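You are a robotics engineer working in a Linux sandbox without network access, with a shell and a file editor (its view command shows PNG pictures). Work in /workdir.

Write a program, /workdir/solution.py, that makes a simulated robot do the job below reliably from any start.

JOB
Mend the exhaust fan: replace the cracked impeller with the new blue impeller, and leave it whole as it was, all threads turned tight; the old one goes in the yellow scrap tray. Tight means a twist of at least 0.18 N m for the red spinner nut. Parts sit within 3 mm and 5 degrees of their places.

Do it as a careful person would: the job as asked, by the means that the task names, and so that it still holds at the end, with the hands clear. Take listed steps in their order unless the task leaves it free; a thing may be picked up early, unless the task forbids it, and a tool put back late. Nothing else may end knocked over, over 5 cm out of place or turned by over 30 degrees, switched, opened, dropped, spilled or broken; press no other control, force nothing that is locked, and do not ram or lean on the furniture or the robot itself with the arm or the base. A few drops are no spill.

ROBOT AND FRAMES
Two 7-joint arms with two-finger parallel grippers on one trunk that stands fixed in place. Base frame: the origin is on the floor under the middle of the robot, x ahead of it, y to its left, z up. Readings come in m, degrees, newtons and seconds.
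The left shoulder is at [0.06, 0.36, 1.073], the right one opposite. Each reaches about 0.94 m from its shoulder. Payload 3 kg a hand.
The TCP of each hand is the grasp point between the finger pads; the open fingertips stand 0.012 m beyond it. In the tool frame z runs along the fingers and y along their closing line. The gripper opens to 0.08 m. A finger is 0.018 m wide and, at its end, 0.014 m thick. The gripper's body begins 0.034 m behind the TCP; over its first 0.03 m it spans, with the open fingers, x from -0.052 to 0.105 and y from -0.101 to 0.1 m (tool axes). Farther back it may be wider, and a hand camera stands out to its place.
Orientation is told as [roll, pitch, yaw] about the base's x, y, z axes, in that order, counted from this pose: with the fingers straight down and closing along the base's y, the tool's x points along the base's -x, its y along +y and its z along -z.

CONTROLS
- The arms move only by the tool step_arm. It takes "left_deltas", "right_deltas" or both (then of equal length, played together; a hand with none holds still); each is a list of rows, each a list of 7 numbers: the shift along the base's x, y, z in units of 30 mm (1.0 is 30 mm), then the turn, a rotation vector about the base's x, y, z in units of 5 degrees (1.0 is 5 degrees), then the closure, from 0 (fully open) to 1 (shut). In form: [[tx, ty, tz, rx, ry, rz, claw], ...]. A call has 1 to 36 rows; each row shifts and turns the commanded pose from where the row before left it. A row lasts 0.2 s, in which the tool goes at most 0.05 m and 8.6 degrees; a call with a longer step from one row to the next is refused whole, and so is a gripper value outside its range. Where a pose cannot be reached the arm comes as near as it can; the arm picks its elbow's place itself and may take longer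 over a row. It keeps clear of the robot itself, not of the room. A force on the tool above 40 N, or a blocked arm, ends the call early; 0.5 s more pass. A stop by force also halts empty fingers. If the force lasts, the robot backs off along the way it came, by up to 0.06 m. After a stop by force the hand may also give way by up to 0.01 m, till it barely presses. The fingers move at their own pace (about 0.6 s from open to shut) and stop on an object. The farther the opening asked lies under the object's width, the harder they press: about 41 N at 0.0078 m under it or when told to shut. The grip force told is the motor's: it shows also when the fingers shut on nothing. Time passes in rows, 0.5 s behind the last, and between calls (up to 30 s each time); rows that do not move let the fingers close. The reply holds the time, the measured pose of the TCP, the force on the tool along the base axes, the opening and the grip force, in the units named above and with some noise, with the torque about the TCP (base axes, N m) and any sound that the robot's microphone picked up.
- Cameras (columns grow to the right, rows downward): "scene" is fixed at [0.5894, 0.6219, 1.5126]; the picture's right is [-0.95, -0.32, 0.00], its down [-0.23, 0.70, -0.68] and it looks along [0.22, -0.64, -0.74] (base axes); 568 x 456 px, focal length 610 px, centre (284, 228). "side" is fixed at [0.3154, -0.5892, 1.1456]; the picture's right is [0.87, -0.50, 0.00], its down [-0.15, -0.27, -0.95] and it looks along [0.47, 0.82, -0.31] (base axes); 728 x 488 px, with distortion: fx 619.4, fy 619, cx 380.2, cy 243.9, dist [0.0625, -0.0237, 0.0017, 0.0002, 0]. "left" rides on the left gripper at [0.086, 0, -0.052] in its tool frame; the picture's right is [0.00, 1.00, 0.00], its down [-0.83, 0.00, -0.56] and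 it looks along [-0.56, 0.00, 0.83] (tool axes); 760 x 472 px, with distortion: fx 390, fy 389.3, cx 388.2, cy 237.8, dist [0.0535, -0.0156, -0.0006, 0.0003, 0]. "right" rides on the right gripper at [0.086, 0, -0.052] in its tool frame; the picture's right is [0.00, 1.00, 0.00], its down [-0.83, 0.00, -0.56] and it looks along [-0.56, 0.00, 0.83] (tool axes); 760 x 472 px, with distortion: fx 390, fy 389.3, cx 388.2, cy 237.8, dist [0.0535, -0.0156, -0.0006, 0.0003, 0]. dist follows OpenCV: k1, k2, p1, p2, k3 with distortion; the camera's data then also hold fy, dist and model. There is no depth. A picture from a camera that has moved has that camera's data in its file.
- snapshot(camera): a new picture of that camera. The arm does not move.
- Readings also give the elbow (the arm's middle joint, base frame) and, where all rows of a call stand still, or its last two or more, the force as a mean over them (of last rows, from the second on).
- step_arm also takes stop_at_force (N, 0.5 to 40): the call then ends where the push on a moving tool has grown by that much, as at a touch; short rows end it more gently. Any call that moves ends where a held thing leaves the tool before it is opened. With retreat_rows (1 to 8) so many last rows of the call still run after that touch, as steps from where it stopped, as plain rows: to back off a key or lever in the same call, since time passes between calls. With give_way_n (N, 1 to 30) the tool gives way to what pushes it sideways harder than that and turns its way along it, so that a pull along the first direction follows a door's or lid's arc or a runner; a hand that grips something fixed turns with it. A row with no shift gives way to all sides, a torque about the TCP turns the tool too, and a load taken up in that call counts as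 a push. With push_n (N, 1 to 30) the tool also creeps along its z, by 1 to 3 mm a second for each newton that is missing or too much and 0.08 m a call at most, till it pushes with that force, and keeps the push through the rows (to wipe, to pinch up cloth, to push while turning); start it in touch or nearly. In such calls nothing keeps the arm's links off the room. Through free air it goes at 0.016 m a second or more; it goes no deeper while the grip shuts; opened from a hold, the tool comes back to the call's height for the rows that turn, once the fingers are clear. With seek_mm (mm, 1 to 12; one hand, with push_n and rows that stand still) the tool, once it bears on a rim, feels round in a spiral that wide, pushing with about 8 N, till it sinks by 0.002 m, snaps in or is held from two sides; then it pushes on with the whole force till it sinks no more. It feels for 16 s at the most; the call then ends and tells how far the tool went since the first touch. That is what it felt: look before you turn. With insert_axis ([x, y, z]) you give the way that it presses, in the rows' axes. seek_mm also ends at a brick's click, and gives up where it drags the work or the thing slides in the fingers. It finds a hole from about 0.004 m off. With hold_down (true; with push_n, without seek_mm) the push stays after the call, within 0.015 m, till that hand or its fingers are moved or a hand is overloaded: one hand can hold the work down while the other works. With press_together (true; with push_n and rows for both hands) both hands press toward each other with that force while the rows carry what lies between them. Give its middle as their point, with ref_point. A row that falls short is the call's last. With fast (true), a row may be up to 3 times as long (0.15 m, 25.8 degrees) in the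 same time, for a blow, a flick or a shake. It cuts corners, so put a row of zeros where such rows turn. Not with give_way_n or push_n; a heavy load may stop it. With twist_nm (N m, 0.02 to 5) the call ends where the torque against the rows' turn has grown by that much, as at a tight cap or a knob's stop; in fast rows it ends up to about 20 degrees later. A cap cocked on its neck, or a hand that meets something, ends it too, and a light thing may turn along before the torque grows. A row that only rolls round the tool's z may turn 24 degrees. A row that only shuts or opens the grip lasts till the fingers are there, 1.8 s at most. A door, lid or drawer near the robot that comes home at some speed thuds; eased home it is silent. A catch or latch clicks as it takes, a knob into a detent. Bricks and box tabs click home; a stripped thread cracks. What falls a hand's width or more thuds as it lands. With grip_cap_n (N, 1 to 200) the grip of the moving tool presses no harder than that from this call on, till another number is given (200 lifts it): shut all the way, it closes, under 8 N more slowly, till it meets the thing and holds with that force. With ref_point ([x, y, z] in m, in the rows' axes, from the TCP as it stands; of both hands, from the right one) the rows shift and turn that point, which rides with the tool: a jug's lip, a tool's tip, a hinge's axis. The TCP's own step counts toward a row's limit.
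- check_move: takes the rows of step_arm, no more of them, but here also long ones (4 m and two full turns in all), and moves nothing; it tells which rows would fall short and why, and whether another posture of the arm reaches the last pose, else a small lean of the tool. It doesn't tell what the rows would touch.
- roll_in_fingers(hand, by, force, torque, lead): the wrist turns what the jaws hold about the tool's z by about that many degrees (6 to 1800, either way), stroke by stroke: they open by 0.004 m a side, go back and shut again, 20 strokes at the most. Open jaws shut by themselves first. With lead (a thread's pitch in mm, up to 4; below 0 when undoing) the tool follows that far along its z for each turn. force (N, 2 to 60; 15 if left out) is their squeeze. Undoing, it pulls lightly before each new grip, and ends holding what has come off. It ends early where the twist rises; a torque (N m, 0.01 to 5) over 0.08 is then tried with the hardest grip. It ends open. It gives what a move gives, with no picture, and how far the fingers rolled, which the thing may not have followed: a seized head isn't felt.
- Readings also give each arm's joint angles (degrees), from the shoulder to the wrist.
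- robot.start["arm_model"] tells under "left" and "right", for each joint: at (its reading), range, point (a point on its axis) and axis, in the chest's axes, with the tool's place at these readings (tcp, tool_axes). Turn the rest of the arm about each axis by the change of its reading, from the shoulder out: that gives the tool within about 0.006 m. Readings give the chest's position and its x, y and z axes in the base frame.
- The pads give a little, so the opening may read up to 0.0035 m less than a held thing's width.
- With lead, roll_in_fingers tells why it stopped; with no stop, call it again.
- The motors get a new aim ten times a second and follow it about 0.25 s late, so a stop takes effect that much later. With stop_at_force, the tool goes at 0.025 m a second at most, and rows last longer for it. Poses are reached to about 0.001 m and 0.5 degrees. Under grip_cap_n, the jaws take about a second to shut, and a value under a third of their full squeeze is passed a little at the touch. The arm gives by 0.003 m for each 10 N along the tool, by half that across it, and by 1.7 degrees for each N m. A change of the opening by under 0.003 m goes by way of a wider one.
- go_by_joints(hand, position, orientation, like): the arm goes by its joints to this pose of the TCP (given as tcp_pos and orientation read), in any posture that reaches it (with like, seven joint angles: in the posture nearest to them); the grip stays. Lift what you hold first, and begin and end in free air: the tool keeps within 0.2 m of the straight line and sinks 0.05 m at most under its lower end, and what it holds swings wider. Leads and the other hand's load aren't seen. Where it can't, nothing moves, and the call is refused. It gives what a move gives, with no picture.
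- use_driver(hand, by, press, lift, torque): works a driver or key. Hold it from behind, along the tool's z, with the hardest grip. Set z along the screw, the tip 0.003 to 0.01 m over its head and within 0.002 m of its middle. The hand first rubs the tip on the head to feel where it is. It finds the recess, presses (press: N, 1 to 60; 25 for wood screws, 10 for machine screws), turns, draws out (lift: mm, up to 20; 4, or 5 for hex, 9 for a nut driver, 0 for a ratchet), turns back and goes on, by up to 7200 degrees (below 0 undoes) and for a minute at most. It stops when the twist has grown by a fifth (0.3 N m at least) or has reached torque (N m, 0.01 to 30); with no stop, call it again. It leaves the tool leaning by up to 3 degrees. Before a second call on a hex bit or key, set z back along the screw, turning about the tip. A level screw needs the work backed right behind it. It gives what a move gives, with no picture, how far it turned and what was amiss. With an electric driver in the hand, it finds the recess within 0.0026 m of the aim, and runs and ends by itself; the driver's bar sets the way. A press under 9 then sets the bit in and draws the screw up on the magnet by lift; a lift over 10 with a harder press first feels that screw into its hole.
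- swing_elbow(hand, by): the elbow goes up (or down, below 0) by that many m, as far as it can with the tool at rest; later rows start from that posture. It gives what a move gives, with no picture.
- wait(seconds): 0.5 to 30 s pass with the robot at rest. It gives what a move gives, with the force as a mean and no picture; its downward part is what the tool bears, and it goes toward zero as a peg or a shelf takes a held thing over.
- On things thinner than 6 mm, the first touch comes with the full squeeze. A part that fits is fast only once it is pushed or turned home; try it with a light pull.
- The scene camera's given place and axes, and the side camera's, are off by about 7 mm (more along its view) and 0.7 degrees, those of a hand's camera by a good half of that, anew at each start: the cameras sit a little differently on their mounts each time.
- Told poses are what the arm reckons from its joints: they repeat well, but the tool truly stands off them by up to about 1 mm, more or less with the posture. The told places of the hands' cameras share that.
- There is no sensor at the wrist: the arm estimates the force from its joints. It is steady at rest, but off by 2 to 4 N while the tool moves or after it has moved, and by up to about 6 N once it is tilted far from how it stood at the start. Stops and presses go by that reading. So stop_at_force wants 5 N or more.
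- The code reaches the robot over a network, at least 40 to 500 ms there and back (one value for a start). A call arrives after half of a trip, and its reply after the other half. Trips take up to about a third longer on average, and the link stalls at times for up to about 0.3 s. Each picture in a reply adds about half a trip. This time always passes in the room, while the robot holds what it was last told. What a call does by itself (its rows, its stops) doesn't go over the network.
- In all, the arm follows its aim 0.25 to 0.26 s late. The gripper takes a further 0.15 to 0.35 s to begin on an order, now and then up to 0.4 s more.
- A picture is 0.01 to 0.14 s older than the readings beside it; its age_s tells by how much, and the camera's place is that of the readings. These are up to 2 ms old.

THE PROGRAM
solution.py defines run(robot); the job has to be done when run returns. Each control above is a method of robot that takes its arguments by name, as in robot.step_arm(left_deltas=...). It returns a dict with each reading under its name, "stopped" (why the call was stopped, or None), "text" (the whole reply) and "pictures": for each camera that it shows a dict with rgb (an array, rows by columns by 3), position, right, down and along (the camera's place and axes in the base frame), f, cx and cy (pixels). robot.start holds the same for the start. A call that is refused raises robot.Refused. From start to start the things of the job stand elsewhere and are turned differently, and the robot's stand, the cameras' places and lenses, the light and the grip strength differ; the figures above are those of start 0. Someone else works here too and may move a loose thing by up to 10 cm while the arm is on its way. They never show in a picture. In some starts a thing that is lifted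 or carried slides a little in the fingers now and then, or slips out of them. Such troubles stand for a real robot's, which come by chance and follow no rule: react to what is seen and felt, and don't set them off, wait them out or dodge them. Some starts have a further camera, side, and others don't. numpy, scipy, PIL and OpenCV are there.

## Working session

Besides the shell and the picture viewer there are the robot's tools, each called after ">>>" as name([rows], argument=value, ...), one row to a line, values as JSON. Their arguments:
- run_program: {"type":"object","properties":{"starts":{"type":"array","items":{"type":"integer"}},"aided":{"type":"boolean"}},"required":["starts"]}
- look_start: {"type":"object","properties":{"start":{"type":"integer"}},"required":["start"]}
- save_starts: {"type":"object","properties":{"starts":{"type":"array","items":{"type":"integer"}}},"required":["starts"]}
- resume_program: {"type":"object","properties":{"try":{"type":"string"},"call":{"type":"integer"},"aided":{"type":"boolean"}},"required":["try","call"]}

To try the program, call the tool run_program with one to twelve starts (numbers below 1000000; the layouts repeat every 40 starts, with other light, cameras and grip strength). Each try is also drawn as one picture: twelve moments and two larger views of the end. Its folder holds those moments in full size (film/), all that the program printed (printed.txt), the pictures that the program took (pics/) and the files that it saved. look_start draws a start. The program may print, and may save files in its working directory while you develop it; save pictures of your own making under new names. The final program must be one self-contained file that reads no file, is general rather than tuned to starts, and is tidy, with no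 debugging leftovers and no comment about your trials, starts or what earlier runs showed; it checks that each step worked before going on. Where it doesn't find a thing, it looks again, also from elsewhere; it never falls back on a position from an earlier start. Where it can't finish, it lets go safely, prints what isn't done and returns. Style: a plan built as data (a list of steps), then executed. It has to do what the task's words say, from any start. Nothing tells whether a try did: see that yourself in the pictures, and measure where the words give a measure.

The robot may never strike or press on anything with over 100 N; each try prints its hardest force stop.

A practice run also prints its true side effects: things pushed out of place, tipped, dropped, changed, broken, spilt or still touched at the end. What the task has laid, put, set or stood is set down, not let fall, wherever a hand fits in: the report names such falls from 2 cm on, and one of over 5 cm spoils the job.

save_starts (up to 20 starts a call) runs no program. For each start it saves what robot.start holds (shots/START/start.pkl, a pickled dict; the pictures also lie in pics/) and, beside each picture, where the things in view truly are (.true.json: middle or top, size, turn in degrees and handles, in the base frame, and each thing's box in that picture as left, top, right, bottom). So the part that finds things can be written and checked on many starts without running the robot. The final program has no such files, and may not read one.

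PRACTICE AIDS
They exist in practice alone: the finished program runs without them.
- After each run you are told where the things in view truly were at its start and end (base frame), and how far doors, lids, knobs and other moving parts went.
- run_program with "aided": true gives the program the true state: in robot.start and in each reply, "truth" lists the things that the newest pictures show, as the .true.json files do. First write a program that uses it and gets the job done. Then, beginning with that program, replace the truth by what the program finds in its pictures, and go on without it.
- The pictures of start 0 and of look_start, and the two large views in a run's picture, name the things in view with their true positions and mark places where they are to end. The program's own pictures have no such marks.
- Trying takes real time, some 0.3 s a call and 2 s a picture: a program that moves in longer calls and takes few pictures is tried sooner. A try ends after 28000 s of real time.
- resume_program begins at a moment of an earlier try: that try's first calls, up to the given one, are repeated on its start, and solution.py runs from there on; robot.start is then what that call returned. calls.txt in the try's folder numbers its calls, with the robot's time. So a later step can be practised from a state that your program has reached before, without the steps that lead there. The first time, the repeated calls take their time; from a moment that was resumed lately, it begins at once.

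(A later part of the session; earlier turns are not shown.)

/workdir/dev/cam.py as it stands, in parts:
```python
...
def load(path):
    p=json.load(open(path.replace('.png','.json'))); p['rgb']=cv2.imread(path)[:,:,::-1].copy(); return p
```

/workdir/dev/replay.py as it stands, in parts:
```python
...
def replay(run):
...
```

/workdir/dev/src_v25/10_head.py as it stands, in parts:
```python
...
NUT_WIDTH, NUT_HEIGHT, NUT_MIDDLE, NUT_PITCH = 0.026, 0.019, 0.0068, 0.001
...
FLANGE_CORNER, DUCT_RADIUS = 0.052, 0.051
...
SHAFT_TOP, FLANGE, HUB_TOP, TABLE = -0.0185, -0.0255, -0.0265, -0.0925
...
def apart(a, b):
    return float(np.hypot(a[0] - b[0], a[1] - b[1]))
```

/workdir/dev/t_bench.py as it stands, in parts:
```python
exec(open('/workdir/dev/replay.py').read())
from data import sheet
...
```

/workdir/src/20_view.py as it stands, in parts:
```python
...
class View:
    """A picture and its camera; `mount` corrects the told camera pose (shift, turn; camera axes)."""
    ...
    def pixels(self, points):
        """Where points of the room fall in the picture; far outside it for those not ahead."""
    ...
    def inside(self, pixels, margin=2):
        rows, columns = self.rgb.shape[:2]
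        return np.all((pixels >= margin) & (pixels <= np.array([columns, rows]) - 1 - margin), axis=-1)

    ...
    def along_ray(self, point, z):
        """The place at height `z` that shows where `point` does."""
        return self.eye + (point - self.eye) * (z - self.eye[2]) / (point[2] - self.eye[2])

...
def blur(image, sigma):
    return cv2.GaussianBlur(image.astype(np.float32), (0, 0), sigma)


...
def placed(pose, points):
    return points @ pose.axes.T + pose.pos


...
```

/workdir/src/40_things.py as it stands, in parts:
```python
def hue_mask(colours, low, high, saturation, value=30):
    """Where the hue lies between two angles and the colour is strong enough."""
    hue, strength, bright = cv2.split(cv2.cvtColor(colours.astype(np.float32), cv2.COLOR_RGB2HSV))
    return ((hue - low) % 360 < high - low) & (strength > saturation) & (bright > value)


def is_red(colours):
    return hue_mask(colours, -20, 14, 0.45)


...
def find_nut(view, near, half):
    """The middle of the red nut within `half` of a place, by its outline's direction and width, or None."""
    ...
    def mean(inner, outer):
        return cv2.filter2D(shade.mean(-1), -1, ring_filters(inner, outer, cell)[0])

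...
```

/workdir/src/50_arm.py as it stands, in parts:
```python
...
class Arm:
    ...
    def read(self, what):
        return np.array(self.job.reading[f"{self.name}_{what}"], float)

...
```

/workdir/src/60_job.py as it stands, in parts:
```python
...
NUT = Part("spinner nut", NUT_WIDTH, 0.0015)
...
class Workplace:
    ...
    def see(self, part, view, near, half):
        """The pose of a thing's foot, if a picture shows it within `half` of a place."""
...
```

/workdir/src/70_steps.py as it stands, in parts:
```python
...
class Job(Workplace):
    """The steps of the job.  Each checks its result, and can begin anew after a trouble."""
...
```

>>> run_program(starts=[371654,246662,953627,23198,104123,194384,930639,668066,847973,202177])

```text
start 371654: the program ran to its end; ended at 484 s after 177 calls; force stops 0; side effects: none; picture: runs/031_start371654/film.png
truly, at the start (base frame, m): new blue impeller middle [0.639, 0.169, 0.756], turned -101.0 degrees; red spinner nut middle [0.685, 0.01, 0.815], turned -90.0 degrees; white grille middle [0.685, 0.01, 0.822], turned -90.0 degrees; cracked impeller middle [0.685, 0.008, 0.79], turned -90.0 degrees; scrap top [0.695, -0.165, 0.744], turned -90.0 degrees; kitchen scale tare button middle [0.724, 0.415, 0.899], slid to -0.0 (shut 0.0, open 0.002); yellow scrap tray middle [0.695, -0.165, 0.752], turned -90.0 degrees; white outlet module middle [0.64, -0.33, 0.754], turned -90.0 degrees; speed knob middle [0.75, -0.305, 0.749], turned -90.0 degrees; white switch module middle [0.64, -0.399, 0.756], turned -90.0 degrees; kitchen scale middle [0.81, 0.47, 0.889], turned -90.0 degrees; black fuse module middle [0.64, -0.456, 0.758], turned -90.0 degrees
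truly, at the end (base frame, m): new blue impeller middle [0.686, 0.008, 0.79], turned -72.0 degrees; red spinner nut middle [0.685, 0.01, 0.815], turned 85.0 degrees; white grille middle [0.685, 0.01, 0.822], turned -90.0 degrees; cracked impeller middle [0.695, -0.166, 0.76], turned -6.0 degrees; scrap top [0.695, -0.165, 0.744], turned -90.0 degrees; kitchen scale tare button middle [0.724, 0.415, 0.899], slid to -0.0 (shut 0.0, open 0.002); white switch module middle [0.64, -0.399, 0.756], turned -90.0 degrees; white outlet module middle [0.64, -0.33, 0.754], turned -90.0 degrees; black fuse module middle [0.64, -0.456, 0.758], turned -90.0 degrees; white switch module middle [0.64, -0.513, 0.756], turned -90.0 degrees; kitchen scale middle [0.81, 0.47, 0.889], turned -90.0 degrees; grey regulator module middle [0.64, -0.582, 0.759], turned -90.0 degrees; speed knob middle [0.75, -0.305, 0.749], turned -90.0 degrees
truly, parts that move: kitchen scale tare button slides from 0 (shut) to 2 (open) mm: -0 at the start, -0 to -0 on the way, -0 at the end; right test bench drawer slides from 0 (shut) to 385 (open) mm: 0 at the start, 0 to 0 on the way, 0 at the end; red test button slides from 0 (shut) to 4 (open) mm: -0 at the start, -0 to -0 on the way, -0 at the end; tester power switch slides from 0 (shut) to 18 (open) mm: 0 at the start, 0 to 0 on the way, 0 at the end; tester needle turns from 0 (shut) to 95 (open) degrees: 0 at the start, 0 to 0 on the way, 0 at the end; heat knob turns from 0 (shut) to 270 (open) degrees: 0 at the start, 0 to 0 on the way, 0 at the end
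The nut held against a twist of 0.21 N m.
The fan is mended.

start 246662: the program ran to its end; ended at 447 s after 179 calls; force stops 0; side effects: none; picture: runs/031_start246662/film.png
truly, at the start (base frame, m): new blue impeller middle [0.661, 0.019, 0.756], turned 31.0 degrees; red spinner nut middle [0.685, -0.14, 0.815], turned -90.0 degrees; white grille middle [0.685, -0.14, 0.822], turned -90.0 degrees; cracked impeller middle [0.685, -0.142, 0.79], turned -90.0 degrees; scrap top [0.695, -0.315, 0.744], turned -90.0 degrees; kitchen scale tare button middle [0.724, 0.265, 0.899], slid to -0.0 (shut 0.0, open 0.002); white outlet module middle [0.64, -0.48, 0.754], turned -90.0 degrees; kitchen scale middle [0.81, 0.32, 0.889], turned -90.0 degrees; yellow scrap tray middle [0.695, -0.315, 0.752], turned -90.0 degrees; white switch module middle [0.64, -0.549, 0.756], turned -90.0 degrees; speed knob middle [0.75, -0.455, 0.749], turned -90.0 degrees; black fuse module middle [0.64, -0.606, 0.758], turned -90.0 degrees
truly, at the end (base frame, m): new blue impeller middle [0.687, -0.141, 0.79], turned -11.0 degrees; red spinner nut middle [0.685, -0.14, 0.815], turned 89.0 degrees; white grille middle [0.685, -0.14, 0.822], turned -90.0 degrees; cracked impeller middle [0.696, -0.317, 0.76], turned -40.0 degrees; scrap top [0.695, -0.315, 0.744], turned -90.0 degrees; kitchen scale tare button middle [0.724, 0.265, 0.899], slid to -0.0 (shut 0.0, open 0.002); white outlet module middle [0.64, -0.48, 0.754], turned -90.0 degrees; kitchen scale middle [0.81, 0.32, 0.889], turned -90.0 degrees; yellow scrap tray middle [0.695, -0.315, 0.752], turned -90.0 degrees; white switch module middle [0.64, -0.549, 0.756], turned -90.0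 degrees; black fuse module middle [0.64, -0.606, 0.758], turned -90.0 degrees
truly, parts that move: kitchen scale tare button slides from 0 (shut) to 2 (open) mm: -0 at the start, -0 to -0 on the way, -0 at the end; right test bench drawer slides from 0 (shut) to 385 (open) mm: 0 at the start, 0 to 0 on the way, 0 at the end; red test button slides from 0 (shut) to 4 (open) mm: -0 at the start, -0 to -0 on the way, -0 at the end; tester power switch slides from 0 (shut) to 18 (open) mm: 0 at the start, 0 to 0 on the way, 0 at the end; tester needle turns from 0 (shut) to 95 (open) degrees: 0 at the start, 0 to 0 on the way, 0 at the end
The nut held against a twist of 0.21 N m.
The fan is mended.

start 953627: the program ran to its end; ended at 494 s after 172 calls; force stops 0; side effects: none; picture: runs/031_start953627/film.png
truly, at the start (base frame, m): new blue impeller middle [0.807, 0.225, 0.756], turned 95.0 degrees; red spinner nut middle [0.785, 0.06, 0.815], turned -90.0 degrees; white grille middle [0.785, 0.06, 0.822], turned -90.0 degrees; cracked impeller middle [0.785, 0.058, 0.79], turned -90.0 degrees; scrap top [0.795, -0.115, 0.744], turned -90.0 degrees; white outlet module middle [0.74, -0.28, 0.754], turned -90.0 degrees; yellow scrap tray middle [0.795, -0.115, 0.752], turned -90.0 degrees; white switch module middle [0.74, -0.349, 0.756], turned -90.0 degrees; speed knob middle [0.85, -0.255, 0.749], turned -90.0 degrees; kitchen scale tare button middle [0.824, 0.465, 0.899], slid to -0.0 (shut 0.0, open 0.002); black fuse module middle [0.74, -0.406, 0.758], turned -90.0 degrees; white switch module middle [0.74, -0.463, 0.756], turned -90.0 degrees
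truly, at the end (base frame, m): new blue impeller middle [0.787, 0.06, 0.79], turned -7.0 degrees; red spinner nut middle [0.785, 0.06, 0.815], turned 93.0 degrees; white grille middle [0.785, 0.06, 0.822], turned -90.0 degrees; cracked impeller middle [0.794, -0.117, 0.76], turned -65.0 degrees; scrap top [0.795, -0.115, 0.744], turned -90.0 degrees; kitchen scale tare button middle [0.824, 0.465, 0.899], slid to -0.0 (shut 0.0, open 0.002); white switch module middle [0.74, -0.349, 0.756], turned -90.0 degrees; black fuse module middle [0.74, -0.406, 0.758], turned -90.0 degrees; white outlet module middle [0.74, -0.28, 0.754], turned -90.0 degrees; white switch module middle [0.74, -0.463, 0.756], turned -90.0 degrees
truly, parts that move: kitchen scale tare button slides from 0 (shut) to 2 (open) mm: -0 at the start, -0 to -0 on the way, -0 at the end; right test bench drawer slides from 0 (shut) to 385 (open) mm: 0 at the start, 0 to 0 on the way, 0 at the end; red test button slides from 0 (shut) to 4 (open) mm: -0 at the start, -0 to -0 on the way, -0 at the end; tester power switch slides from 0 (shut) to 18 (open) mm: 0 at the start, 0 to 0 on the way, 0 at the end; tester needle turns from 0 (shut) to 95 (open) degrees: 0 at the start, 0 to 0 on the way, 0 at the end
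The nut held against a twist of 0.21 N m.
The fan is mended.

start 23198: the program ran to its end; ended at 466 s after 174 calls; force stops 0; side effects: none; picture: runs/031_start23198/film.png
truly, at the start (base frame, m): new blue impeller middle [0.811, 0.087, 0.756], turned -15.0 degrees; red spinner nut middle [0.685, -0.04, 0.815], turned -90.0 degrees; white grille middle [0.685, -0.04, 0.822], turned -90.0 degrees; cracked impeller middle [0.685, -0.042, 0.79], turned -90.0 degrees; scrap top [0.695, -0.215, 0.744], turned -90.0 degrees; white outlet module middle [0.64, -0.38, 0.754], turned -90.0 degrees; kitchen scale tare button middle [0.724, 0.365, 0.899], slid to -0.0 (shut 0.0, open 0.002); white switch module middle [0.64, -0.449, 0.756], turned -90.0 degrees; yellow scrap tray middle [0.695, -0.215, 0.752], turned -90.0 degrees; black fuse module middle [0.64, -0.506, 0.758], turned -90.0 degrees; speed knob middle [0.75, -0.355, 0.749], turned -90.0 degrees; white switch module middle [0.64, -0.563, 0.756], turned -90.0 degrees; kitchen scale middle [0.81, 0.42, 0.889], turned -90.0 degrees
truly, at the end (base frame, m): new blue impeller middle [0.687, -0.04, 0.79], turned 2.0 degrees; red spinner nut middle [0.685, -0.04, 0.815], turned 92.0 degrees; white grille middle [0.685, -0.04, 0.822], turned -90.0 degrees; cracked impeller middle [0.695, -0.215, 0.76], turned -49.0 degrees; scrap top [0.695, -0.215, 0.744], turned -90.0 degrees; kitchen scale tare button middle [0.724, 0.365, 0.899], slid to -0.0 (shut 0.0, open 0.002); white outlet module middle [0.64, -0.38, 0.754], turned -90.0 degrees; white switch module middle [0.64, -0.449, 0.756], turned -90.0 degrees; black fuse module middle [0.64, -0.506, 0.758], turned -90.0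 degrees; kitchen scale middle [0.81, 0.42, 0.889], turned -90.0 degrees; white switch module middle [0.64, -0.563, 0.756], turned -90.0 degrees; yellow scrap tray middle [0.695, -0.215, 0.752], turned -90.0 degrees; speed knob middle [0.75, -0.355, 0.749], turned -90.0 degrees
truly, parts that move: kitchen scale tare button slides from 0 (shut) to 2 (open) mm: -0 at the start, -0 to -0 on the way, -0 at the end; red test button slides from 0 (shut) to 4 (open) mm: -0 at the start, -0 to -0 on the way, -0 at the end; right test bench drawer slides from 0 (shut) to 385 (open) mm: 0 at the start, 0 to 0 on the way, 0 at the end; tester power switch slides from 0 (shut) to 18 (open) mm: 0 at the start, 0 to 0 on the way, 0 at the end; tester needle turns from 0 (shut) to 95 (open) degrees: 0 at the start, 0 to 0 on the way, 0 at the end
The nut held against a twist of 0.21 N m.
The fan is mended.

start 104123: the program ran to its end; ended at 439 s after 173 calls; force stops 0; side effects: none; picture: runs/031_start104123/film.png
truly, at the start (base frame, m): new blue impeller middle [0.739, 0.179, 0.756], turned -9.0 degrees; red spinner nut middle [0.685, 0.01, 0.815], turned -90.0 degrees; white grille middle [0.685, 0.01, 0.822], turned -90.0 degrees; cracked impeller middle [0.685, 0.008, 0.79], turned -90.0 degrees; scrap top [0.695, -0.165, 0.744], turned -90.0 degrees; white outlet module middle [0.64, -0.33, 0.754], turned -90.0 degrees; yellow scrap tray middle [0.695, -0.165, 0.752], turned -90.0 degrees; kitchen scale tare button middle [0.724, 0.415, 0.899], slid to -0.0 (shut 0.0, open 0.002); white switch module middle [0.64, -0.399, 0.756], turned -90.0 degrees; speed knob middle [0.75, -0.305, 0.749], turned -90.0 degrees; black fuse module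 middle [0.64, -0.456, 0.758], turned -90.0 degrees; kitchen scale middle [0.81, 0.47, 0.889], turned -90.0 degrees; white switch module middle [0.64, -0.513, 0.756], turned -90.0 degrees
truly, at the end (base frame, m): new blue impeller middle [0.685, 0.007, 0.79], turned -83.0 degrees; red spinner nut middle [0.685, 0.01, 0.815], turned 90.0 degrees; white grille middle [0.685, 0.01, 0.822], turned -90.0 degrees; cracked impeller middle [0.696, -0.168, 0.76], turned -19.0 degrees; scrap top [0.695, -0.165, 0.744], turned -90.0 degrees; kitchen scale tare button middle [0.724, 0.415, 0.899], slid to -0.0 (shut 0.0, open 0.002); white switch module middle [0.64, -0.399, 0.756], turned -90.0 degrees; white outlet module middle [0.64, -0.33, 0.754], turned -90.0 degrees; black fuse module middle [0.64, -0.456, 0.758], turned -90.0 degrees; white switch module middle [0.64, -0.513, 0.756], turned -90.0 degrees; kitchen scale middle [0.81, 0.47, 0.889], turned -90.0 degrees; grey regulator module middle [0.64, -0.582, 0.759], turned -90.0 degrees; speed knob middle [0.75, -0.305, 0.749], turned -90.0 degrees
truly, parts that move: kitchen scale tare button slides from 0 (shut) to 2 (open) mm: -0 at the start, -0 to -0 on the way, -0 at the end; right test bench drawer slides from 0 (shut) to 385 (open) mm: 0 at the start, 0 to 0 on the way, 0 at the end; red test button slides from 0 (shut) to 4 (open) mm: -0 at the start, -0 to -0 on the way, -0 at the end; tester power switch slides from 0 (shut) to 18 (open) mm: 0 at the start, 0 to 0 on the way, 0 at the end; tester needle turns from 0 (shut) to 95 (open) degrees: 0 at the start, 0 to 0 on the way, 0 at the end
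The nut held against a twist of 0.21 N m.
The fan is mended.

start 194384: the program ran to its end; ended at 447 s after 174 calls; force stops 0; side effects: none; picture: runs/031_start194384/film.png
truly, at the start (base frame, m): new blue impeller middle [0.828, 0.123, 0.756], turned 119.0 degrees; red spinner nut middle [0.735, -0.04, 0.815], turned -90.0 degrees; white grille middle [0.735, -0.04, 0.822], turned -90.0 degrees; cracked impeller middle [0.735, -0.042, 0.79], turned -90.0 degrees; scrap top [0.745, -0.215, 0.744], turned -90.0 degrees; kitchen scale tare button middle [0.774, 0.365, 0.899], slid to -0.0 (shut 0.0, open 0.002); white outlet module middle [0.69, -0.38, 0.754], turned -90.0 degrees; yellow scrap tray middle [0.745, -0.215, 0.752], turned -90.0 degrees; white switch module middle [0.69, -0.449, 0.756], turned -90.0 degrees; kitchen scale middle [0.86, 0.42, 0.889], turned -90.0 degrees
truly, at the end (base frame, m): new blue impeller middle [0.734, -0.038, 0.79], turned 115.0 degrees; red spinner nut middle [0.735, -0.04, 0.815], turned 85.0 degrees; white grille middle [0.735, -0.04, 0.822], turned -90.0 degrees; cracked impeller middle [0.746, -0.216, 0.76], turned -47.0 degrees; scrap top [0.745, -0.215, 0.744], turned -90.0 degrees; kitchen scale tare button middle [0.774, 0.365, 0.899], slid to -0.0 (shut 0.0, open 0.002); white outlet module middle [0.69, -0.38, 0.754], turned -90.0 degrees; white switch module middle [0.69, -0.449, 0.756], turned -90.0 degrees; black fuse module middle [0.69, -0.506, 0.758], turned -90.0 degrees; white switch module middle [0.69, -0.563, 0.756], turned -90.0 degrees
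truly, parts that move: kitchen scale tare button slides from 0 (shut) to 2 (open) mm: -0 at the start, -0 to -0 on the way, -0 at the end; red test button slides from 0 (shut) to 4 (open) mm: -0 at the start, -0 to -0 on the way, -0 at the end; right test bench drawer slides from 0 (shut) to 385 (open) mm: 0 at the start, 0 to 0 on the way, 0 at the end; tester power switch slides from 0 (shut) to 18 (open) mm: 0 at the start, 0 to 0 on the way, 0 at the end; tester needle turns from 0 (shut) to 95 (open) degrees: 0 at the start, 0 to 0 on the way, 0 at the end
The nut held against a twist of 0.21 N m.
The fan is mended.

start 930639: the program ran to its end; ended at 482 s after 172 calls; force stops 0; side effects: none; picture: runs/031_start930639/film.png
truly, at the start (base frame, m): new blue impeller middle [0.71, 0.068, 0.756], turned -54.0 degrees; red spinner nut middle [0.735, -0.09, 0.815], turned -90.0 degrees; white grille middle [0.735, -0.09, 0.822], turned -90.0 degrees; cracked impeller middle [0.735, -0.092, 0.79], turned -90.0 degrees; scrap top [0.745, -0.265, 0.744], turned -90.0 degrees; kitchen scale tare button middle [0.774, 0.315, 0.899], slid to -0.0 (shut 0.0, open 0.002); white outlet module middle [0.69, -0.43, 0.754], turned -90.0 degrees; kitchen scale middle [0.86, 0.37, 0.889], turned -90.0 degrees; yellow scrap tray middle [0.745, -0.265, 0.752], turned -90.0 degrees; white switch module middle [0.69, -0.499, 0.756], turned -90.0 degrees; speed knob middle [0.8, -0.405, 0.749], turned -90.0 degrees; black fuse module middle [0.69, -0.556, 0.758], turned -90.0 degrees
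truly, at the end (base frame, m): new blue impeller middle [0.735, -0.093, 0.79], turned -95.0 degrees; red spinner nut middle [0.735, -0.09, 0.815], turned 86.0 degrees; white grille middle [0.735, -0.09, 0.822], turned -90.0 degrees; cracked impeller middle [0.746, -0.266, 0.76], turned -48.0 degrees; scrap top [0.745, -0.265, 0.744], turned -90.0 degrees; kitchen scale tare button middle [0.774, 0.315, 0.899], slid to -0.0 (shut 0.0, open 0.002); white outlet module middle [0.69, -0.43, 0.754], turned -90.0 degrees; white switch module middle [0.69, -0.499, 0.756], turned -90.0 degrees; black fuse module middle [0.69, -0.556, 0.758], turned -90.0 degrees; kitchen scale middle [0.86, 0.37, 0.889], turned -90.0 degrees
truly, parts that move: kitchen scale tare button slides from 0 (shut) to 2 (open) mm: -0 at the start, -0 to -0 on the way, -0 at the end; right test bench drawer slides from 0 (shut) to 385 (open) mm: 0 at the start, 0 to 0 on the way, 0 at the end; red test button slides from 0 (shut) to 4 (open) mm: -0 at the start, -0 to -0 on the way, -0 at the end; tester power switch slides from 0 (shut) to 18 (open) mm: 0 at the start, 0 to 0 on the way, 0 at the end; tester needle turns from 0 (shut) to 95 (open) degrees: 0 at the start, 0 to 0 on the way, 0 at the end
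The nut held against a twist of 0.21 N m.
The fan is mended.

start 668066: the program ran to its end; ended at 472 s after 178 calls; force stops 0; side effects: none; picture: runs/031_start668066/film.png
truly, at the start (base frame, m): new blue impeller middle [0.65, 0.121, 0.756], turned -11.0 degrees; red spinner nut middle [0.735, -0.04, 0.815], turned -90.0 degrees; white grille middle [0.735, -0.04, 0.822], turned -90.0 degrees; cracked impeller middle [0.735, -0.042, 0.79], turned -90.0 degrees; scrap top [0.745, -0.215, 0.744], turned -90.0 degrees; kitchen scale tare button middle [0.774, 0.365, 0.899], slid to -0.0 (shut 0.0, open 0.002); kitchen scale middle [0.86, 0.42, 0.889], turned -90.0 degrees; white outlet module middle [0.69, -0.38, 0.754], turned -90.0 degrees; yellow scrap tray middle [0.745, -0.215, 0.752], turned -90.0 degrees; white switch module middle [0.69, -0.449, 0.756], turned -90.0 degrees
truly, at the end (base frame, m): new blue impeller middle [0.736, -0.042, 0.79], turned -55.0 degrees; red spinner nut middle [0.735, -0.04, 0.815], turned 83.0 degrees; white grille middle [0.735, -0.04, 0.822], turned -90.0 degrees; cracked impeller middle [0.746, -0.215, 0.76], turned -46.0 degrees; scrap top [0.745, -0.215, 0.744], turned -90.0 degrees; kitchen scale tare button middle [0.774, 0.365, 0.899], slid to -0.0 (shut 0.0, open 0.002); white outlet module middle [0.69, -0.38, 0.754], turned -90.0 degrees; white switch module middle [0.69, -0.449, 0.756], turned -90.0 degrees; black fuse module middle [0.69, -0.506, 0.758], turned -90.0 degrees; white switch module middle [0.69, -0.563, 0.756], turned -90.0 degrees
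truly, parts that move: kitchen scale tare button slides from 0 (shut) to 2 (open) mm: -0 at the start, -0 to -0 on the way, -0 at the end; right test bench drawer slides from 0 (shut) to 385 (open) mm: 0 at the start, 0 to 0 on the way, 0 at the end; red test button slides from 0 (shut) to 4 (open) mm: -0 at the start, -0 to -0 on the way, -0 at the end; tester power switch slides from 0 (shut) to 18 (open) mm: 0 at the start, 0 to 0 on the way, 0 at the end; tester needle turns from 0 (shut) to 95 (open) degrees: 0 at the start, 0 to 0 on the way, 0 at the end
The nut held against a twist of 0.21 N m.
The fan is mended.

start 847973: the program ran to its end; ended at 460 s after 180 calls; force stops 0; side effects: none; picture: runs/031_start847973/film.png
truly, at the start (base frame, m): new blue impeller middle [0.646, 0.184, 0.756], turned -148.0 degrees; red spinner nut middle [0.685, 0.01, 0.815], turned -90.0 degrees; white grille middle [0.685, 0.01, 0.822], turned -90.0 degrees; cracked impeller middle [0.685, 0.008, 0.79], turned -90.0 degrees; scrap top [0.695, -0.165, 0.744], turned -90.0 degrees; kitchen scale tare button middle [0.724, 0.415, 0.899], slid to -0.0 (shut 0.0, open 0.002); white outlet module middle [0.64, -0.33, 0.754], turned -90.0 degrees; white switch module middle [0.64, -0.399, 0.756], turned -90.0 degrees; speed knob middle [0.75, -0.305, 0.749], turned -90.0 degrees; yellow scrap tray middle [0.695, -0.165, 0.752], turned -90.0 degrees; black fuse module middle [0.64, -0.456, 0.758], turned -90.0 degrees; kitchen scale middle [0.81, 0.47, 0.889], turned -90.0 degrees; white switch module middle [0.64, -0.513, 0.756], turned -90.0 degrees; grey regulator module middle [0.64, -0.582, 0.759], turned -90.0 degrees; cover frame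 middle [0.905, -0.44, 0.745], turned -90.0 degrees
truly, at the end (base frame, m): new blue impeller middle [0.683, 0.008, 0.79], turned -121.0 degrees; red spinner nut middle [0.685, 0.01, 0.815], turned 80.0 degrees; white grille middle [0.685, 0.01, 0.822], turned -90.0 degrees; cracked impeller middle [0.697, -0.165, 0.76], turned -17.0 degrees; scrap top [0.695, -0.165, 0.744], turned -90.0 degrees; kitchen scale tare button middle [0.724, 0.415, 0.899], slid to -0.0 (shut 0.0, open 0.002); white switch module middle [0.64, -0.399, 0.756], turned -90.0 degrees; white outlet module middle [0.64, -0.33, 0.754], turned -90.0 degrees; black fuse module middle [0.64, -0.456, 0.758], turned -90.0 degrees; white switch module middle [0.64, -0.513, 0.756], turned -90.0 degrees; kitchen scale middle [0.81, 0.47, 0.889], turned -90.0 degrees; grey regulator module middle [0.64, -0.582, 0.759], turned -90.0 degrees; speed knob middle [0.75, -0.305, 0.749], turned -90.0 degrees
truly, parts that move: kitchen scale tare button slides from 0 (shut) to 2 (open) mm: -0 at the start, -0 to -0 on the way, -0 at the end; red test button slides from 0 (shut) to 4 (open) mm: -0 at the start, -0 to -0 on the way, -0 at the end; right test bench drawer slides from 0 (shut) to 385 (open) mm: 0 at the start, 0 to 0 on the way, 0 at the end; tester power switch slides from 0 (shut) to 18 (open) mm: 0 at the start, 0 to 0 on the way, 0 at the end; tester needle turns from 0 (shut) to 95 (open) degrees: 0 at the start, 0 to 0 on the way, 0 at the end
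The nut held against a twist of 0.21 N m.
The fan is mended.

start 202177: the program ran to its end; ended at 609 s after 272 calls; force stops 0; side effects: none; picture: runs/031_start202177/film.png
truly, at the start (base frame, m): new blue impeller middle [0.637, 0.123, 0.756], turned -157.0 degrees; red spinner nut middle [0.685, -0.04, 0.815], turned -90.0 degrees; white grille middle [0.685, -0.04, 0.822], turned -90.0 degrees; cracked impeller middle [0.685, -0.042, 0.79], turned -90.0 degrees; scrap top [0.695, -0.215, 0.744], turned -90.0 degrees; kitchen scale tare button middle [0.724, 0.365, 0.899], slid to -0.0 (shut 0.0, open 0.002); kitchen scale middle [0.81, 0.42, 0.889], turned -90.0 degrees; white outlet module middle [0.64, -0.38, 0.754], turned -90.0 degrees; yellow scrap tray middle [0.695, -0.215, 0.752], turned -90.0 degrees; white switch module middle [0.64, -0.449, 0.756], turned -90.0 degrees; speed knob middle [0.75, -0.355, 0.749], turned -90.0 degrees; black fuse module middle [0.64, -0.506, 0.758], turned -90.0 degrees
truly, at the end (base frame, m): new blue impeller middle [0.685, -0.043, 0.79], turned -97.0 degrees; red spinner nut middle [0.685, -0.04, 0.815], turned 88.0 degrees; white grille middle [0.685, -0.04, 0.822], turned -90.0 degrees; cracked impeller middle [0.693, -0.217, 0.76], turned -47.0 degrees; scrap top [0.695, -0.215, 0.744], turned -90.0 degrees; kitchen scale tare button middle [0.724, 0.365, 0.899], slid to -0.0 (shut 0.0, open 0.002); white outlet module middle [0.64, -0.38, 0.754], turned -90.0 degrees; white switch module middle [0.64, -0.449, 0.756], turned -90.0 degrees; black fuse module middle [0.64, -0.506, 0.758], turned -90.0 degrees; kitchen scale middle [0.81, 0.42, 0.889], turned -90.0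 degrees; white switch module middle [0.64, -0.563, 0.756], turned -90.0 degrees; yellow scrap tray middle [0.695, -0.215, 0.752], turned -90.0 degrees; speed knob middle [0.75, -0.355, 0.749], turned -90.0 degrees
truly, parts that move: kitchen scale tare button slides from 0 (shut) to 2 (open) mm: -0 at the start, -0 to -0 on the way, -0 at the end; right test bench drawer slides from 0 (shut) to 385 (open) mm: 0 at the start, 0 to 0 on the way, 0 at the end; red test button slides from 0 (shut) to 4 (open) mm: -0 at the start, -0 to -0 on the way, -0 at the end; tester power switch slides from 0 (shut) to 18 (open) mm: 0 at the start, 0 to 0 on the way, 0 at the end; tester needle turns from 0 (shut) to 95 (open) degrees: 0 at the start, 0 to 0 on the way, 0 at the end
Could not set the nut aside: the nut does not stand on the flange.
Could not set the nut aside: the spinner nut is no longer where it was seen.
The nut held against a twist of 0.21 N m.
The fan is mended.
```

```bash
cd /workdir && ls runs/031_start202177/pics | grep png | tr '\n' ' '; grep -n snapshot runs/031_start202177/calls.txt | tr '\n' ';'; cat mont.py; cat dev/replay.py
```

```text
000_left.png 000_right.png 000_scene.png 000_side.png 004_left.png 007_left.png 009_left.png 013_right.png 016_right.png 018_right.png 026_left.png 028_left.png 031_left.png 043_left.png 052_left.png 097_right.png 100_right.png 114_right.png 118_right.png 131_right.png 134_right.png 152_right.png 155_right.png 168_right.png 171_right.png 176_right.png 178_right.png 191_right.png 196_right.png 200_left.png 203_left.png 215_left.png 219_right.png 223_left.png 237_right.png 240_right.png 291_left.png 294_left.png 303_left.png 312_left.png 3:3 10.0 s snapshot;5:5 15.3 s snapshot;7:7 19.9 s snapshot;10:10 29.6 s snapshot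;12:12 34.5 s snapshot;14:14 39.0 s snapshot;20:20 53.3 s snapshot;22:22 55.5 s snapshot;24:24 57.7 s snapshot;33:33 84.8 s snapshot;39:39 99.9 s snapshot;74:74 212.2 s snapshot;77:77 215.5 s snapshot;90:90 234.8 s snapshot;93:93 238.3 s snapshot;105:105 256.8 s snapshot;108:108 260.5 s snapshot;124:124 283.3 s snapshot;127:127 287.3 s snapshot;139:139 306.0 s snapshot;142:142 309.2 s snapshot;146:146 313.5 s snapshot;148:148 315.6 s snapshot;160:160 335.5 s snapshot;165:165 343.3 s snapshot;168:168 350.7 s snapshot;171:171 358.5 s snapshot;182:182 386.0 s snapshot;185:185 393.6 s snapshot;189:189 402.4 s snapshot;202:202 426.4 s snapshot;205:205 430.7 s snapshot;251:251 569.3 s snapshot;254:254 573.8 s snapshot;262:262 592.5 s snapshot;271:271 605.0 s snapshot;import pickle,numpy as np,cv2,sys
def mont(cam,ss,name,cols=4,w=480):
    ims=[]
    for s in ss:
        st=pickle.load(open(f'shots/{s}/start.pkl','rb'))
        p=st['pictures'].get(cam)
        im=p['rgb'][:,:,::-1].copy() if p else np.zeros((456,568,3),np.uint8)
        k=w/im.shape[1]
        im=cv2.resize(im,None,fx=k,fy=k,interpolation=cv2.INTER_AREA)
        c=np.zeros((int(w*0.8),w,3),np.uint8); h=min(c.shape[0],im.shape[0]); c[:h,:im.shape[1]]=im[:h,:w]
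        cv2.putText(c,str(s),(5,25),0,0.8,(0,255,255),2)
        ims.append(c)
    rows=[np.hstack(ims[i:i+cols]) for i in range(0,len(ims),cols)]
    cv2.imwrite(name,np.vstack(rows))
mont('scene',range(12),'m_scene_a.png')
mont('left',range(12),'m_left_a.png')
import glob,sys,os; sys.path.insert(0,'/workdir/dev')
import cam
exec(''.join(open(f).read() for f in sorted(glob.glob('/workdir/src/[1-7]*.py'))))
np.set_printoptions(precision=4,suppress=True)
FAN=np.zeros(3)
def dev(*a): print(*a)
def truth_of(p): return ''
def replay(run):
    F=[f for f in sorted(glob.glob(f'{run}/pics/*.png')) if not os.path.basename(f).startswith('000')]
    class R: start={'pictures':{c:cam.load(f'{run}/pics/000_{c}.png') for c in ('left','right','scene','side') if os.path.exists(f'{run}/pics/000_{c}.png')}}
    j=Job(R); it=iter(F); j.files=it; j.used=[]
    def look_from(arm,pos,heading):
        f=next(it); assert arm.name in f,(f,arm.name); j.used.append(f); return View(cam.load(f),arm.mount)
    j.look_from=look_from
    j.find_fan()
    j.nut_arm=j.nearer_arm(j.face.pos); S={}
    for arm in sorted(j.arms,key=lambda a:a is j.nut_arm):
        S[arm]=j.sight_grille(arm); _,j.face=calibrate(S[arm])
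    for arm,v in S.items():
        arm.mount,j.face=calibrate(v,0.8325); j.axis[arm]=j.face.pos
    half = GRILLE_HALF * np.abs(j.face.axes[0]).sum()
    j.blocks["fan"] = Block(at_height(j.face.pos - half, 0), j.face.pos + [half, half, FLANGE])
    FAN[:]=j.face.pos; print('face',j.face.pos)
    j.find_parking()
    return j
def tcp_of(f):
    v=View(cam.load(f)); T=np.array([[0,1,0],[-0.83,0,-0.56],[-0.56,0,0.83]]); ax=v.axes.T@T
    return v.eye-ax@np.array([0.086,0,-0.052]), np.degrees(np.arctan2(-ax[0,1],ax[1,1])), np.degrees(np.arccos(-ax[2,2]/np.linalg.norm(ax[:,2])))
```

View /workdir/runs/031_start202177/film.png

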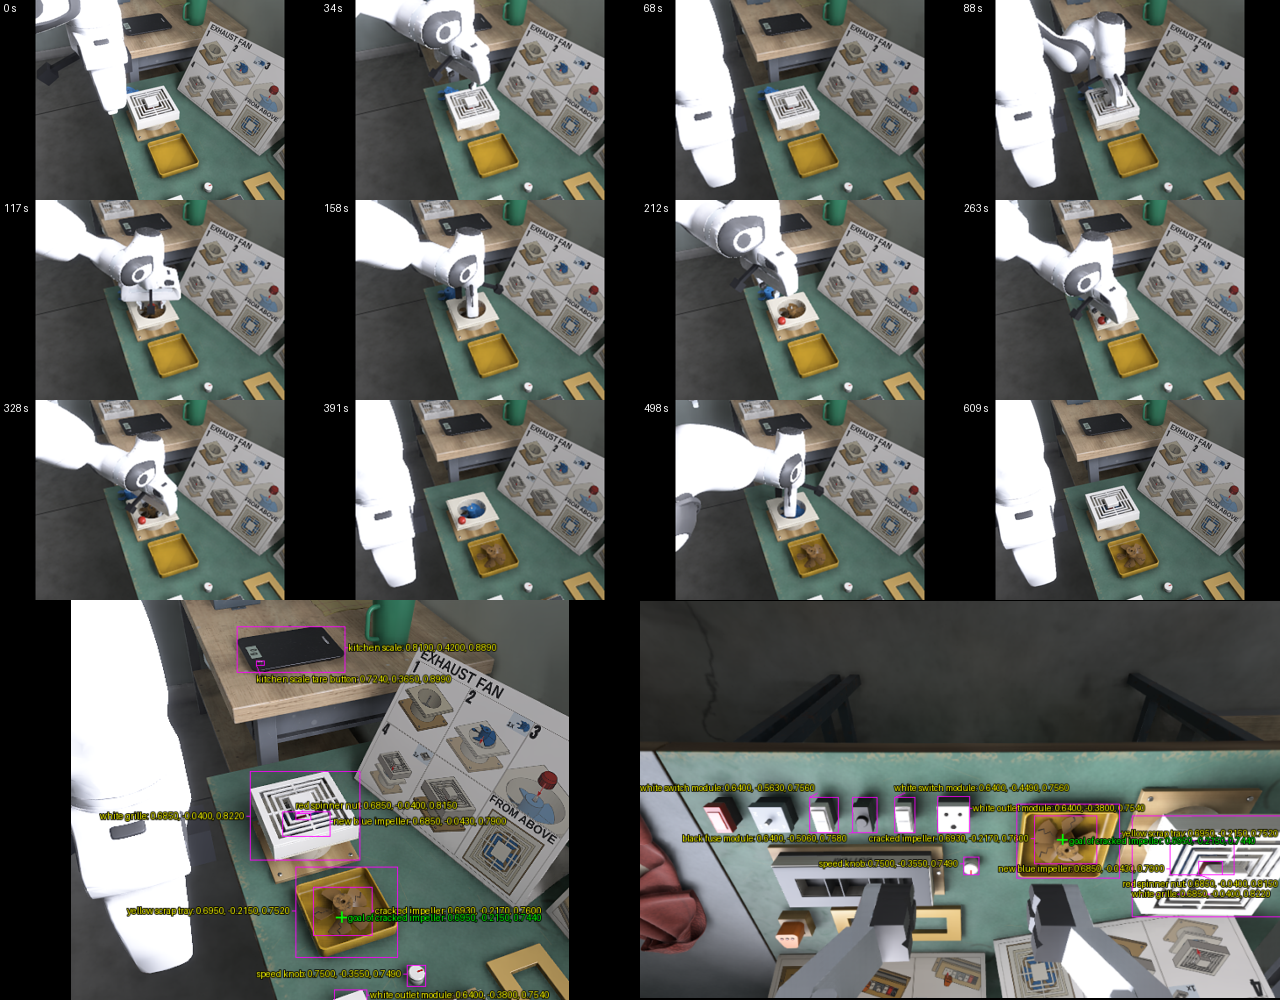

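```bash
cd /workdir && cat > dev/t_nut.py <<'EOF'
exec(open('/workdir/dev/replay.py').read())
run='runs/031_start202177'
j=replay(run)
corner=j.face.pos+[-0.052,-0.052,FLANGE]; print('corner',corner)
ims=[]
for n in (97,100,114,118,131,134,152,155,168,171,176,178,191,237,240):
    v=View(cam.load(f'{run}/pics/{n:03d}_right.png'),j.right.mount)
    p=find_nut(v,corner,0.16); s=j.see(NUT,v,corner,0.16)
    print(n,p,s and s.pos)
    u=v.pixels(corner+[0,0,0.008]).astype(int)
    im=cv2.getRectSubPix(v.rgb,(100,100),tuple(map(float,u)))
    m=is_red(blur(im,0.8)).astype(np.uint8)*255
    ims.append(np.vstack([cv2.resize(im[:,:,::-1],None,fx=2,fy=2),cv2.resize(np.dstack([m]*3),None,fx=2,fy=2)]))
ims.append(ims[-1]*0)
cv2.imwrite('z2.png',np.vstack([np.hstack(ims[:8]),np.hstack(ims[8:])]))
EOF
python dev/t_nut.py
```

```text
face [ 0.684  -0.0408  0.8325]
parking [0.035 0.665 0.047] 0.0225 bench [-0.0625  0.272   0.047 ]
corner [ 0.632  -0.0928  0.807 ]
97 [ 0.6418 -0.088   0.7933] [ 0.6418 -0.088   0.7865]
100 [ 0.634  -0.0921  0.8099] [ 0.6317 -0.0932  0.807 ]
114 [ 0.6424 -0.0875  0.7949] [ 0.6424 -0.0875  0.7881]
118 [ 0.634  -0.0913  0.8117] [ 0.6328 -0.0919  0.807 ]
131 [ 0.6414 -0.0868  0.7943] [ 0.6414 -0.0868  0.7875]
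134 [ 0.6345 -0.0905  0.8094] [ 0.6319 -0.0917  0.807 ]
152 [ 0.6416 -0.0875  0.7944] [ 0.6416 -0.0875  0.7876]
155 [ 0.6343 -0.0912  0.8094] [ 0.6317 -0.0925  0.807 ]
168 [ 0.6458 -0.0848  0.7887] [ 0.6458 -0.0848  0.7819]
171 [ 0.6352 -0.0907  0.8105] [ 0.6332 -0.0916  0.807 ]
176 [ 0.641  -0.0874  0.7961] [ 0.6327 -0.0913  0.807 ]
178 [ 0.6327 -0.0915  0.8137] [ 0.6327 -0.0916  0.807 ]
191 [ 0.6323 -0.0913  0.8132] [ 0.6324 -0.0922  0.807 ]
237 [ 0.638  -0.0902  0.8003] [ 0.6311 -0.0934  0.807 ]
240 [ 0.6328 -0.0937  0.8112] [ 0.6311 -0.0935  0.807 ]
```

View /workdir/z2.png

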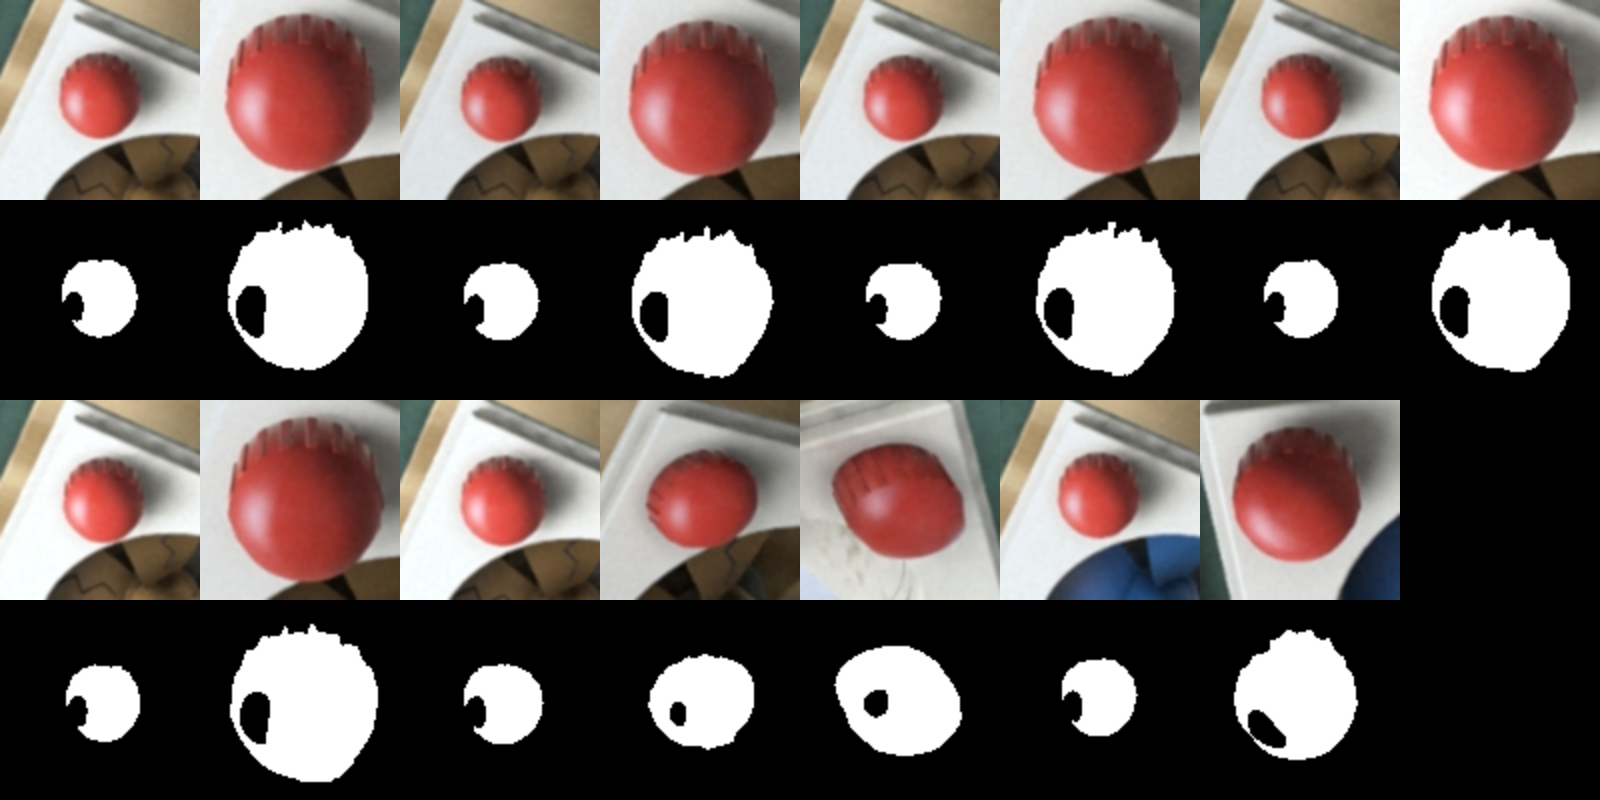

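```bash
cd /workdir && cat > dev/nut_collect.py <<'EOF'
exec(open('/workdir/dev/replay.py').read())
import pickle
Job.find_parking=lambda self: None
def dev(*a): pass
out=[]
runs=sorted(glob.glob('runs/02[5-9]_*')+glob.glob('runs/03*_*'))[int(sys.argv[1])::2]
for run in runs:
    try: j=replay(run)
    except Exception as e: print(run,'skip',repr(e)[:60]); continue
    arm=j.nut_arm
    corners = placed(j.face, np.array([[x, y, FLANGE] for x in (-FLANGE_CORNER, FLANGE_CORNER) for y in (-FLANGE_CORNER, FLANGE_CORNER)]))
    corner=min(corners, key=lambda c: apart(c, arm.shoulder))
    for f in sorted(glob.glob(f'{run}/pics/*_{arm.name}.png')):
        v=View(cam.load(f),arm.mount); u=v.pixels(corner+[0,0,NUT_MIDDLE])
        if v.inside(u,45) and is_red(cv2.getRectSubPix(v.rgb,(25,25),tuple(map(float,u)))).mean()>0.5:
            out.append((f,arm.mount,corner,j.face))
pickle.dump([(f,m,c,tuple(p)) for f,m,c,p in out],open(f'/tmp/nuts{sys.argv[1]}.pkl','wb')); print(len(out))
EOF
(OMP_NUM_THREADS=1 python dev/nut_collect.py 0 | grep -v face) & (OMP_NUM_THREADS=1 python dev/nut_collect.py 1 | grep -v face); wait
```

```text
245
233
```

```bash
cd /workdir && cat > dev/t_nut2.py <<'EOF'
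exec(open('/workdir/dev/replay.py').read())
import pickle
D=pickle.load(open('/tmp/nuts0.pkl','rb'))+pickle.load(open('/tmp/nuts1.pkl','rb'))
V=[(View(cam.load(f),m),c,f) for f,m,c,p in D]
def test(name):
    R=[]
    for v,c,f in V:
        mid=c+[0,0,NUT_MIDDLE]; p=find_nut(v,c,0.16)
        R.append((np.linalg.norm(v.eye-mid),np.nan,np.nan) if p is None else (np.linalg.norm(v.eye-mid),p[2]-mid[2],apart(v.along_ray(p,mid[2]),mid)))
    R=np.array(R)
    for lo,hi in ((0,0.17),(0.17,0.22),(0.22,0.5)):
        r=R[(R[:,0]>lo)&(R[:,0]<=hi)]
        print(name,lo,hi,len(r),'missed',np.isnan(r[:,1]).sum(),'dz',np.round(1000*np.nanpercentile(r[:,1],[0,2,50,98,100]),1),'xy',np.round(1000*np.nanpercentile(r[:,2],[50,90,98,100]),1))
    return R
if __name__=='__main__':
  for lo,hi,s in ((-20,14,0.45),(-25,14,0.35),(-30,14,0.28),(-35,12,0.2)):
    is_red=lambda c: hue_mask(c,lo,hi,s)
    R=test((lo,hi,s))
    print([V[i][2][5:] for i in np.argsort(-np.nan_to_num(np.abs(R[:,1])))[:5]])
EOF
python dev/t_nut2.py
```

```text
(-20, 14, 0.45) 0 0.17 97 missed 15 dz [-4.4 -4.1  0.3  5.   5.5] xy [ 1.   2.2  6.3 11.6]
(-20, 14, 0.45) 0.17 0.22 39 missed 1 dz [-1.4 -0.5  3.4  6.1  6.2] xy [ 4.2  9.6 10.2 10.3]
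(-20, 14, 0.45) 0.22 0.5 342 missed 0 dz [-25.1 -17.9   0.4   6.    7.3] xy [ 1.4  7.7 11.  11.4]
['031_start202177/pics/168_right.png', '028_start48/pics/111_right.png', '031_start202177/pics/097_right.png', '031_start202177/pics/131_right.png', '031_start202177/pics/152_right.png']
(-25, 14, 0.35) 0 0.17 97 missed 16 dz [-3.  -1.7  1.8  5.6  5.7] xy [ 1.   2.2  6.3 11.1]
(-25, 14, 0.35) 0.17 0.22 39 missed 1 dz [1.9 2.  5.4 7.7 8.8] xy [ 4.2  9.6 10.2 10.3]
(-25, 14, 0.35) 0.22 0.5 342 missed 0 dz [-19.4  -7.    2.9   8.    9.7] xy [ 1.5  7.7 10.9 11. ]
['028_start48/pics/111_right.png', '030_start499392/pics/138_right.png', '027_start67/pics/138_left.png', '031_start930639/pics/097_right.png', '029_start208/pics/097_right.png']
(-30, 14, 0.28) 0 0.17 97 missed 16 dz [-2.1 -1.   2.6  5.6  5.7] xy [ 1.1  2.2  6.3 10.9]
(-30, 14, 0.28) 0.17 0.22 39 missed 1 dz [1.9 2.1 5.6 9.1 9.8] xy [ 4.2  9.6 10.2 10.3]
(-30, 14, 0.28) 0.22 0.5 342 missed 0 dz [-17.1  -6.4   3.5   8.8  11.8] xy [ 1.5  7.7 10.9 11. ]
['028_start48/pics/111_right.png', '029_start208/pics/097_right.png', '030_start778428/pics/102_right.png', '027_start67/pics/138_left.png', '031_start930639/pics/097_right.png']
(-35, 12, 0.2) 0 0.17 97 missed 16 dz [-3.7 -2.7  1.7  5.   6.2] xy [ 1.1  2.5  6.3 10.8]
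(-35, 12, 0.2) 0.17 0.22 39 missed 1 dz [-2.5 -2.4  2.8  6.9  7.4] xy [ 4.3  9.7 10.2 10.3]
(-35, 12, 0.2) 0.22 0.5 342 missed 0 dz [-17.4 -11.4   1.6   9.3  12.4] xy [ 1.6  7.9 10.8 11.1]
['028_start48/pics/111_right.png', '027_start67/pics/091_left.png', '025_start33/pics/113_left.png', '031_start202177/pics/178_right.png', '025_start22/pics/092_right.png']
```

```bash
cd /workdir && cat > dev/t_nut3.py <<'EOF'
__name__='x'
exec(open('/workdir/dev/t_nut2.py').read())
is_red=lambda c: hue_mask(c,-28,14,0.3)
R=test('')
import collections
print(collections.Counter(V[i][2].split('/')[1][:3] for i in np.where(R[:,2]>0.004)[0]))
idx=list(np.argsort(-np.nan_to_num(np.abs(R[:,1])))[:8])+list(np.where(np.isnan(R[:,1]))[0][::2][:8])
ims=[]
for i in idx:
    v,c,f=V[i]; u=v.pixels(c+[0,0,0.008]); print(f,R[i])
    im=cv2.getRectSubPix(v.rgb,(100,100),tuple(map(float,u)))
    m=is_red(blur(im,0.8)).astype(np.uint8)*255
    ims.append(np.vstack([cv2.resize(im[:,:,::-1],None,fx=2,fy=2),cv2.resize(np.dstack([m]*3),None,fx=2,fy=2)]))
while len(ims)<16: ims.append(ims[0]*0)
cv2.imwrite('z2.png',np.vstack([np.hstack(ims[:8]),np.hstack(ims[8:])]))
EOF
python dev/t_nut3.py
```

```text
 0 0.17 97 missed 16 dz [-2.1 -1.2  2.4  5.6  5.7] xy [ 1.1  2.2  6.3 10.9]
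 0.17 0.22 39 missed 1 dz [1.9 2.1 5.6 9.1 9.8] xy [ 4.2  9.6 10.2 10.3]
 0.22 0.5 342 missed 0 dz [-17.1  -6.6   3.3   8.6  11.8] xy [ 1.5  7.7 10.9 11. ]
Counter({'026': 50, '025': 24, '028': 1})
runs/028_start48/pics/111_right.png [ 0.2292 -0.0171  0.0046]
runs/029_start208/pics/097_right.png [0.2507 0.0118 0.001 ]
runs/030_start778428/pics/102_right.png [0.2466 0.01   0.0013]
runs/027_start67/pics/138_left.png [ 0.2483 -0.01    0.0025]
runs/026_start30/pics/157_right.png [0.2138 0.0098 0.0053]
runs/031_start930639/pics/097_right.png [ 0.2562 -0.0097  0.0006]
runs/029_start104/pics/099_right.png [0.2553 0.0092 0.0015]
runs/028_start65/pics/138_right.png [ 0.2569 -0.0089  0.0008]
runs/025_start26/pics/174_right.png [0.1197    nan    nan]
runs/026_start33/pics/214_left.png [0.1205    nan    nan]
runs/030_start264419/pics/146_left.png [0.1195    nan    nan]
runs/030_start881460/pics/137_right.png [0.1154    nan    nan]
runs/026_start28/pics/131_right.png [0.1167    nan    nan]
runs/026_start28/pics/184_right.png [0.1169    nan    nan]
runs/026_start39/pics/209_right.png [0.2086    nan    nan]
runs/028_start48/pics/153_right.png [0.13  nan  nan]
```

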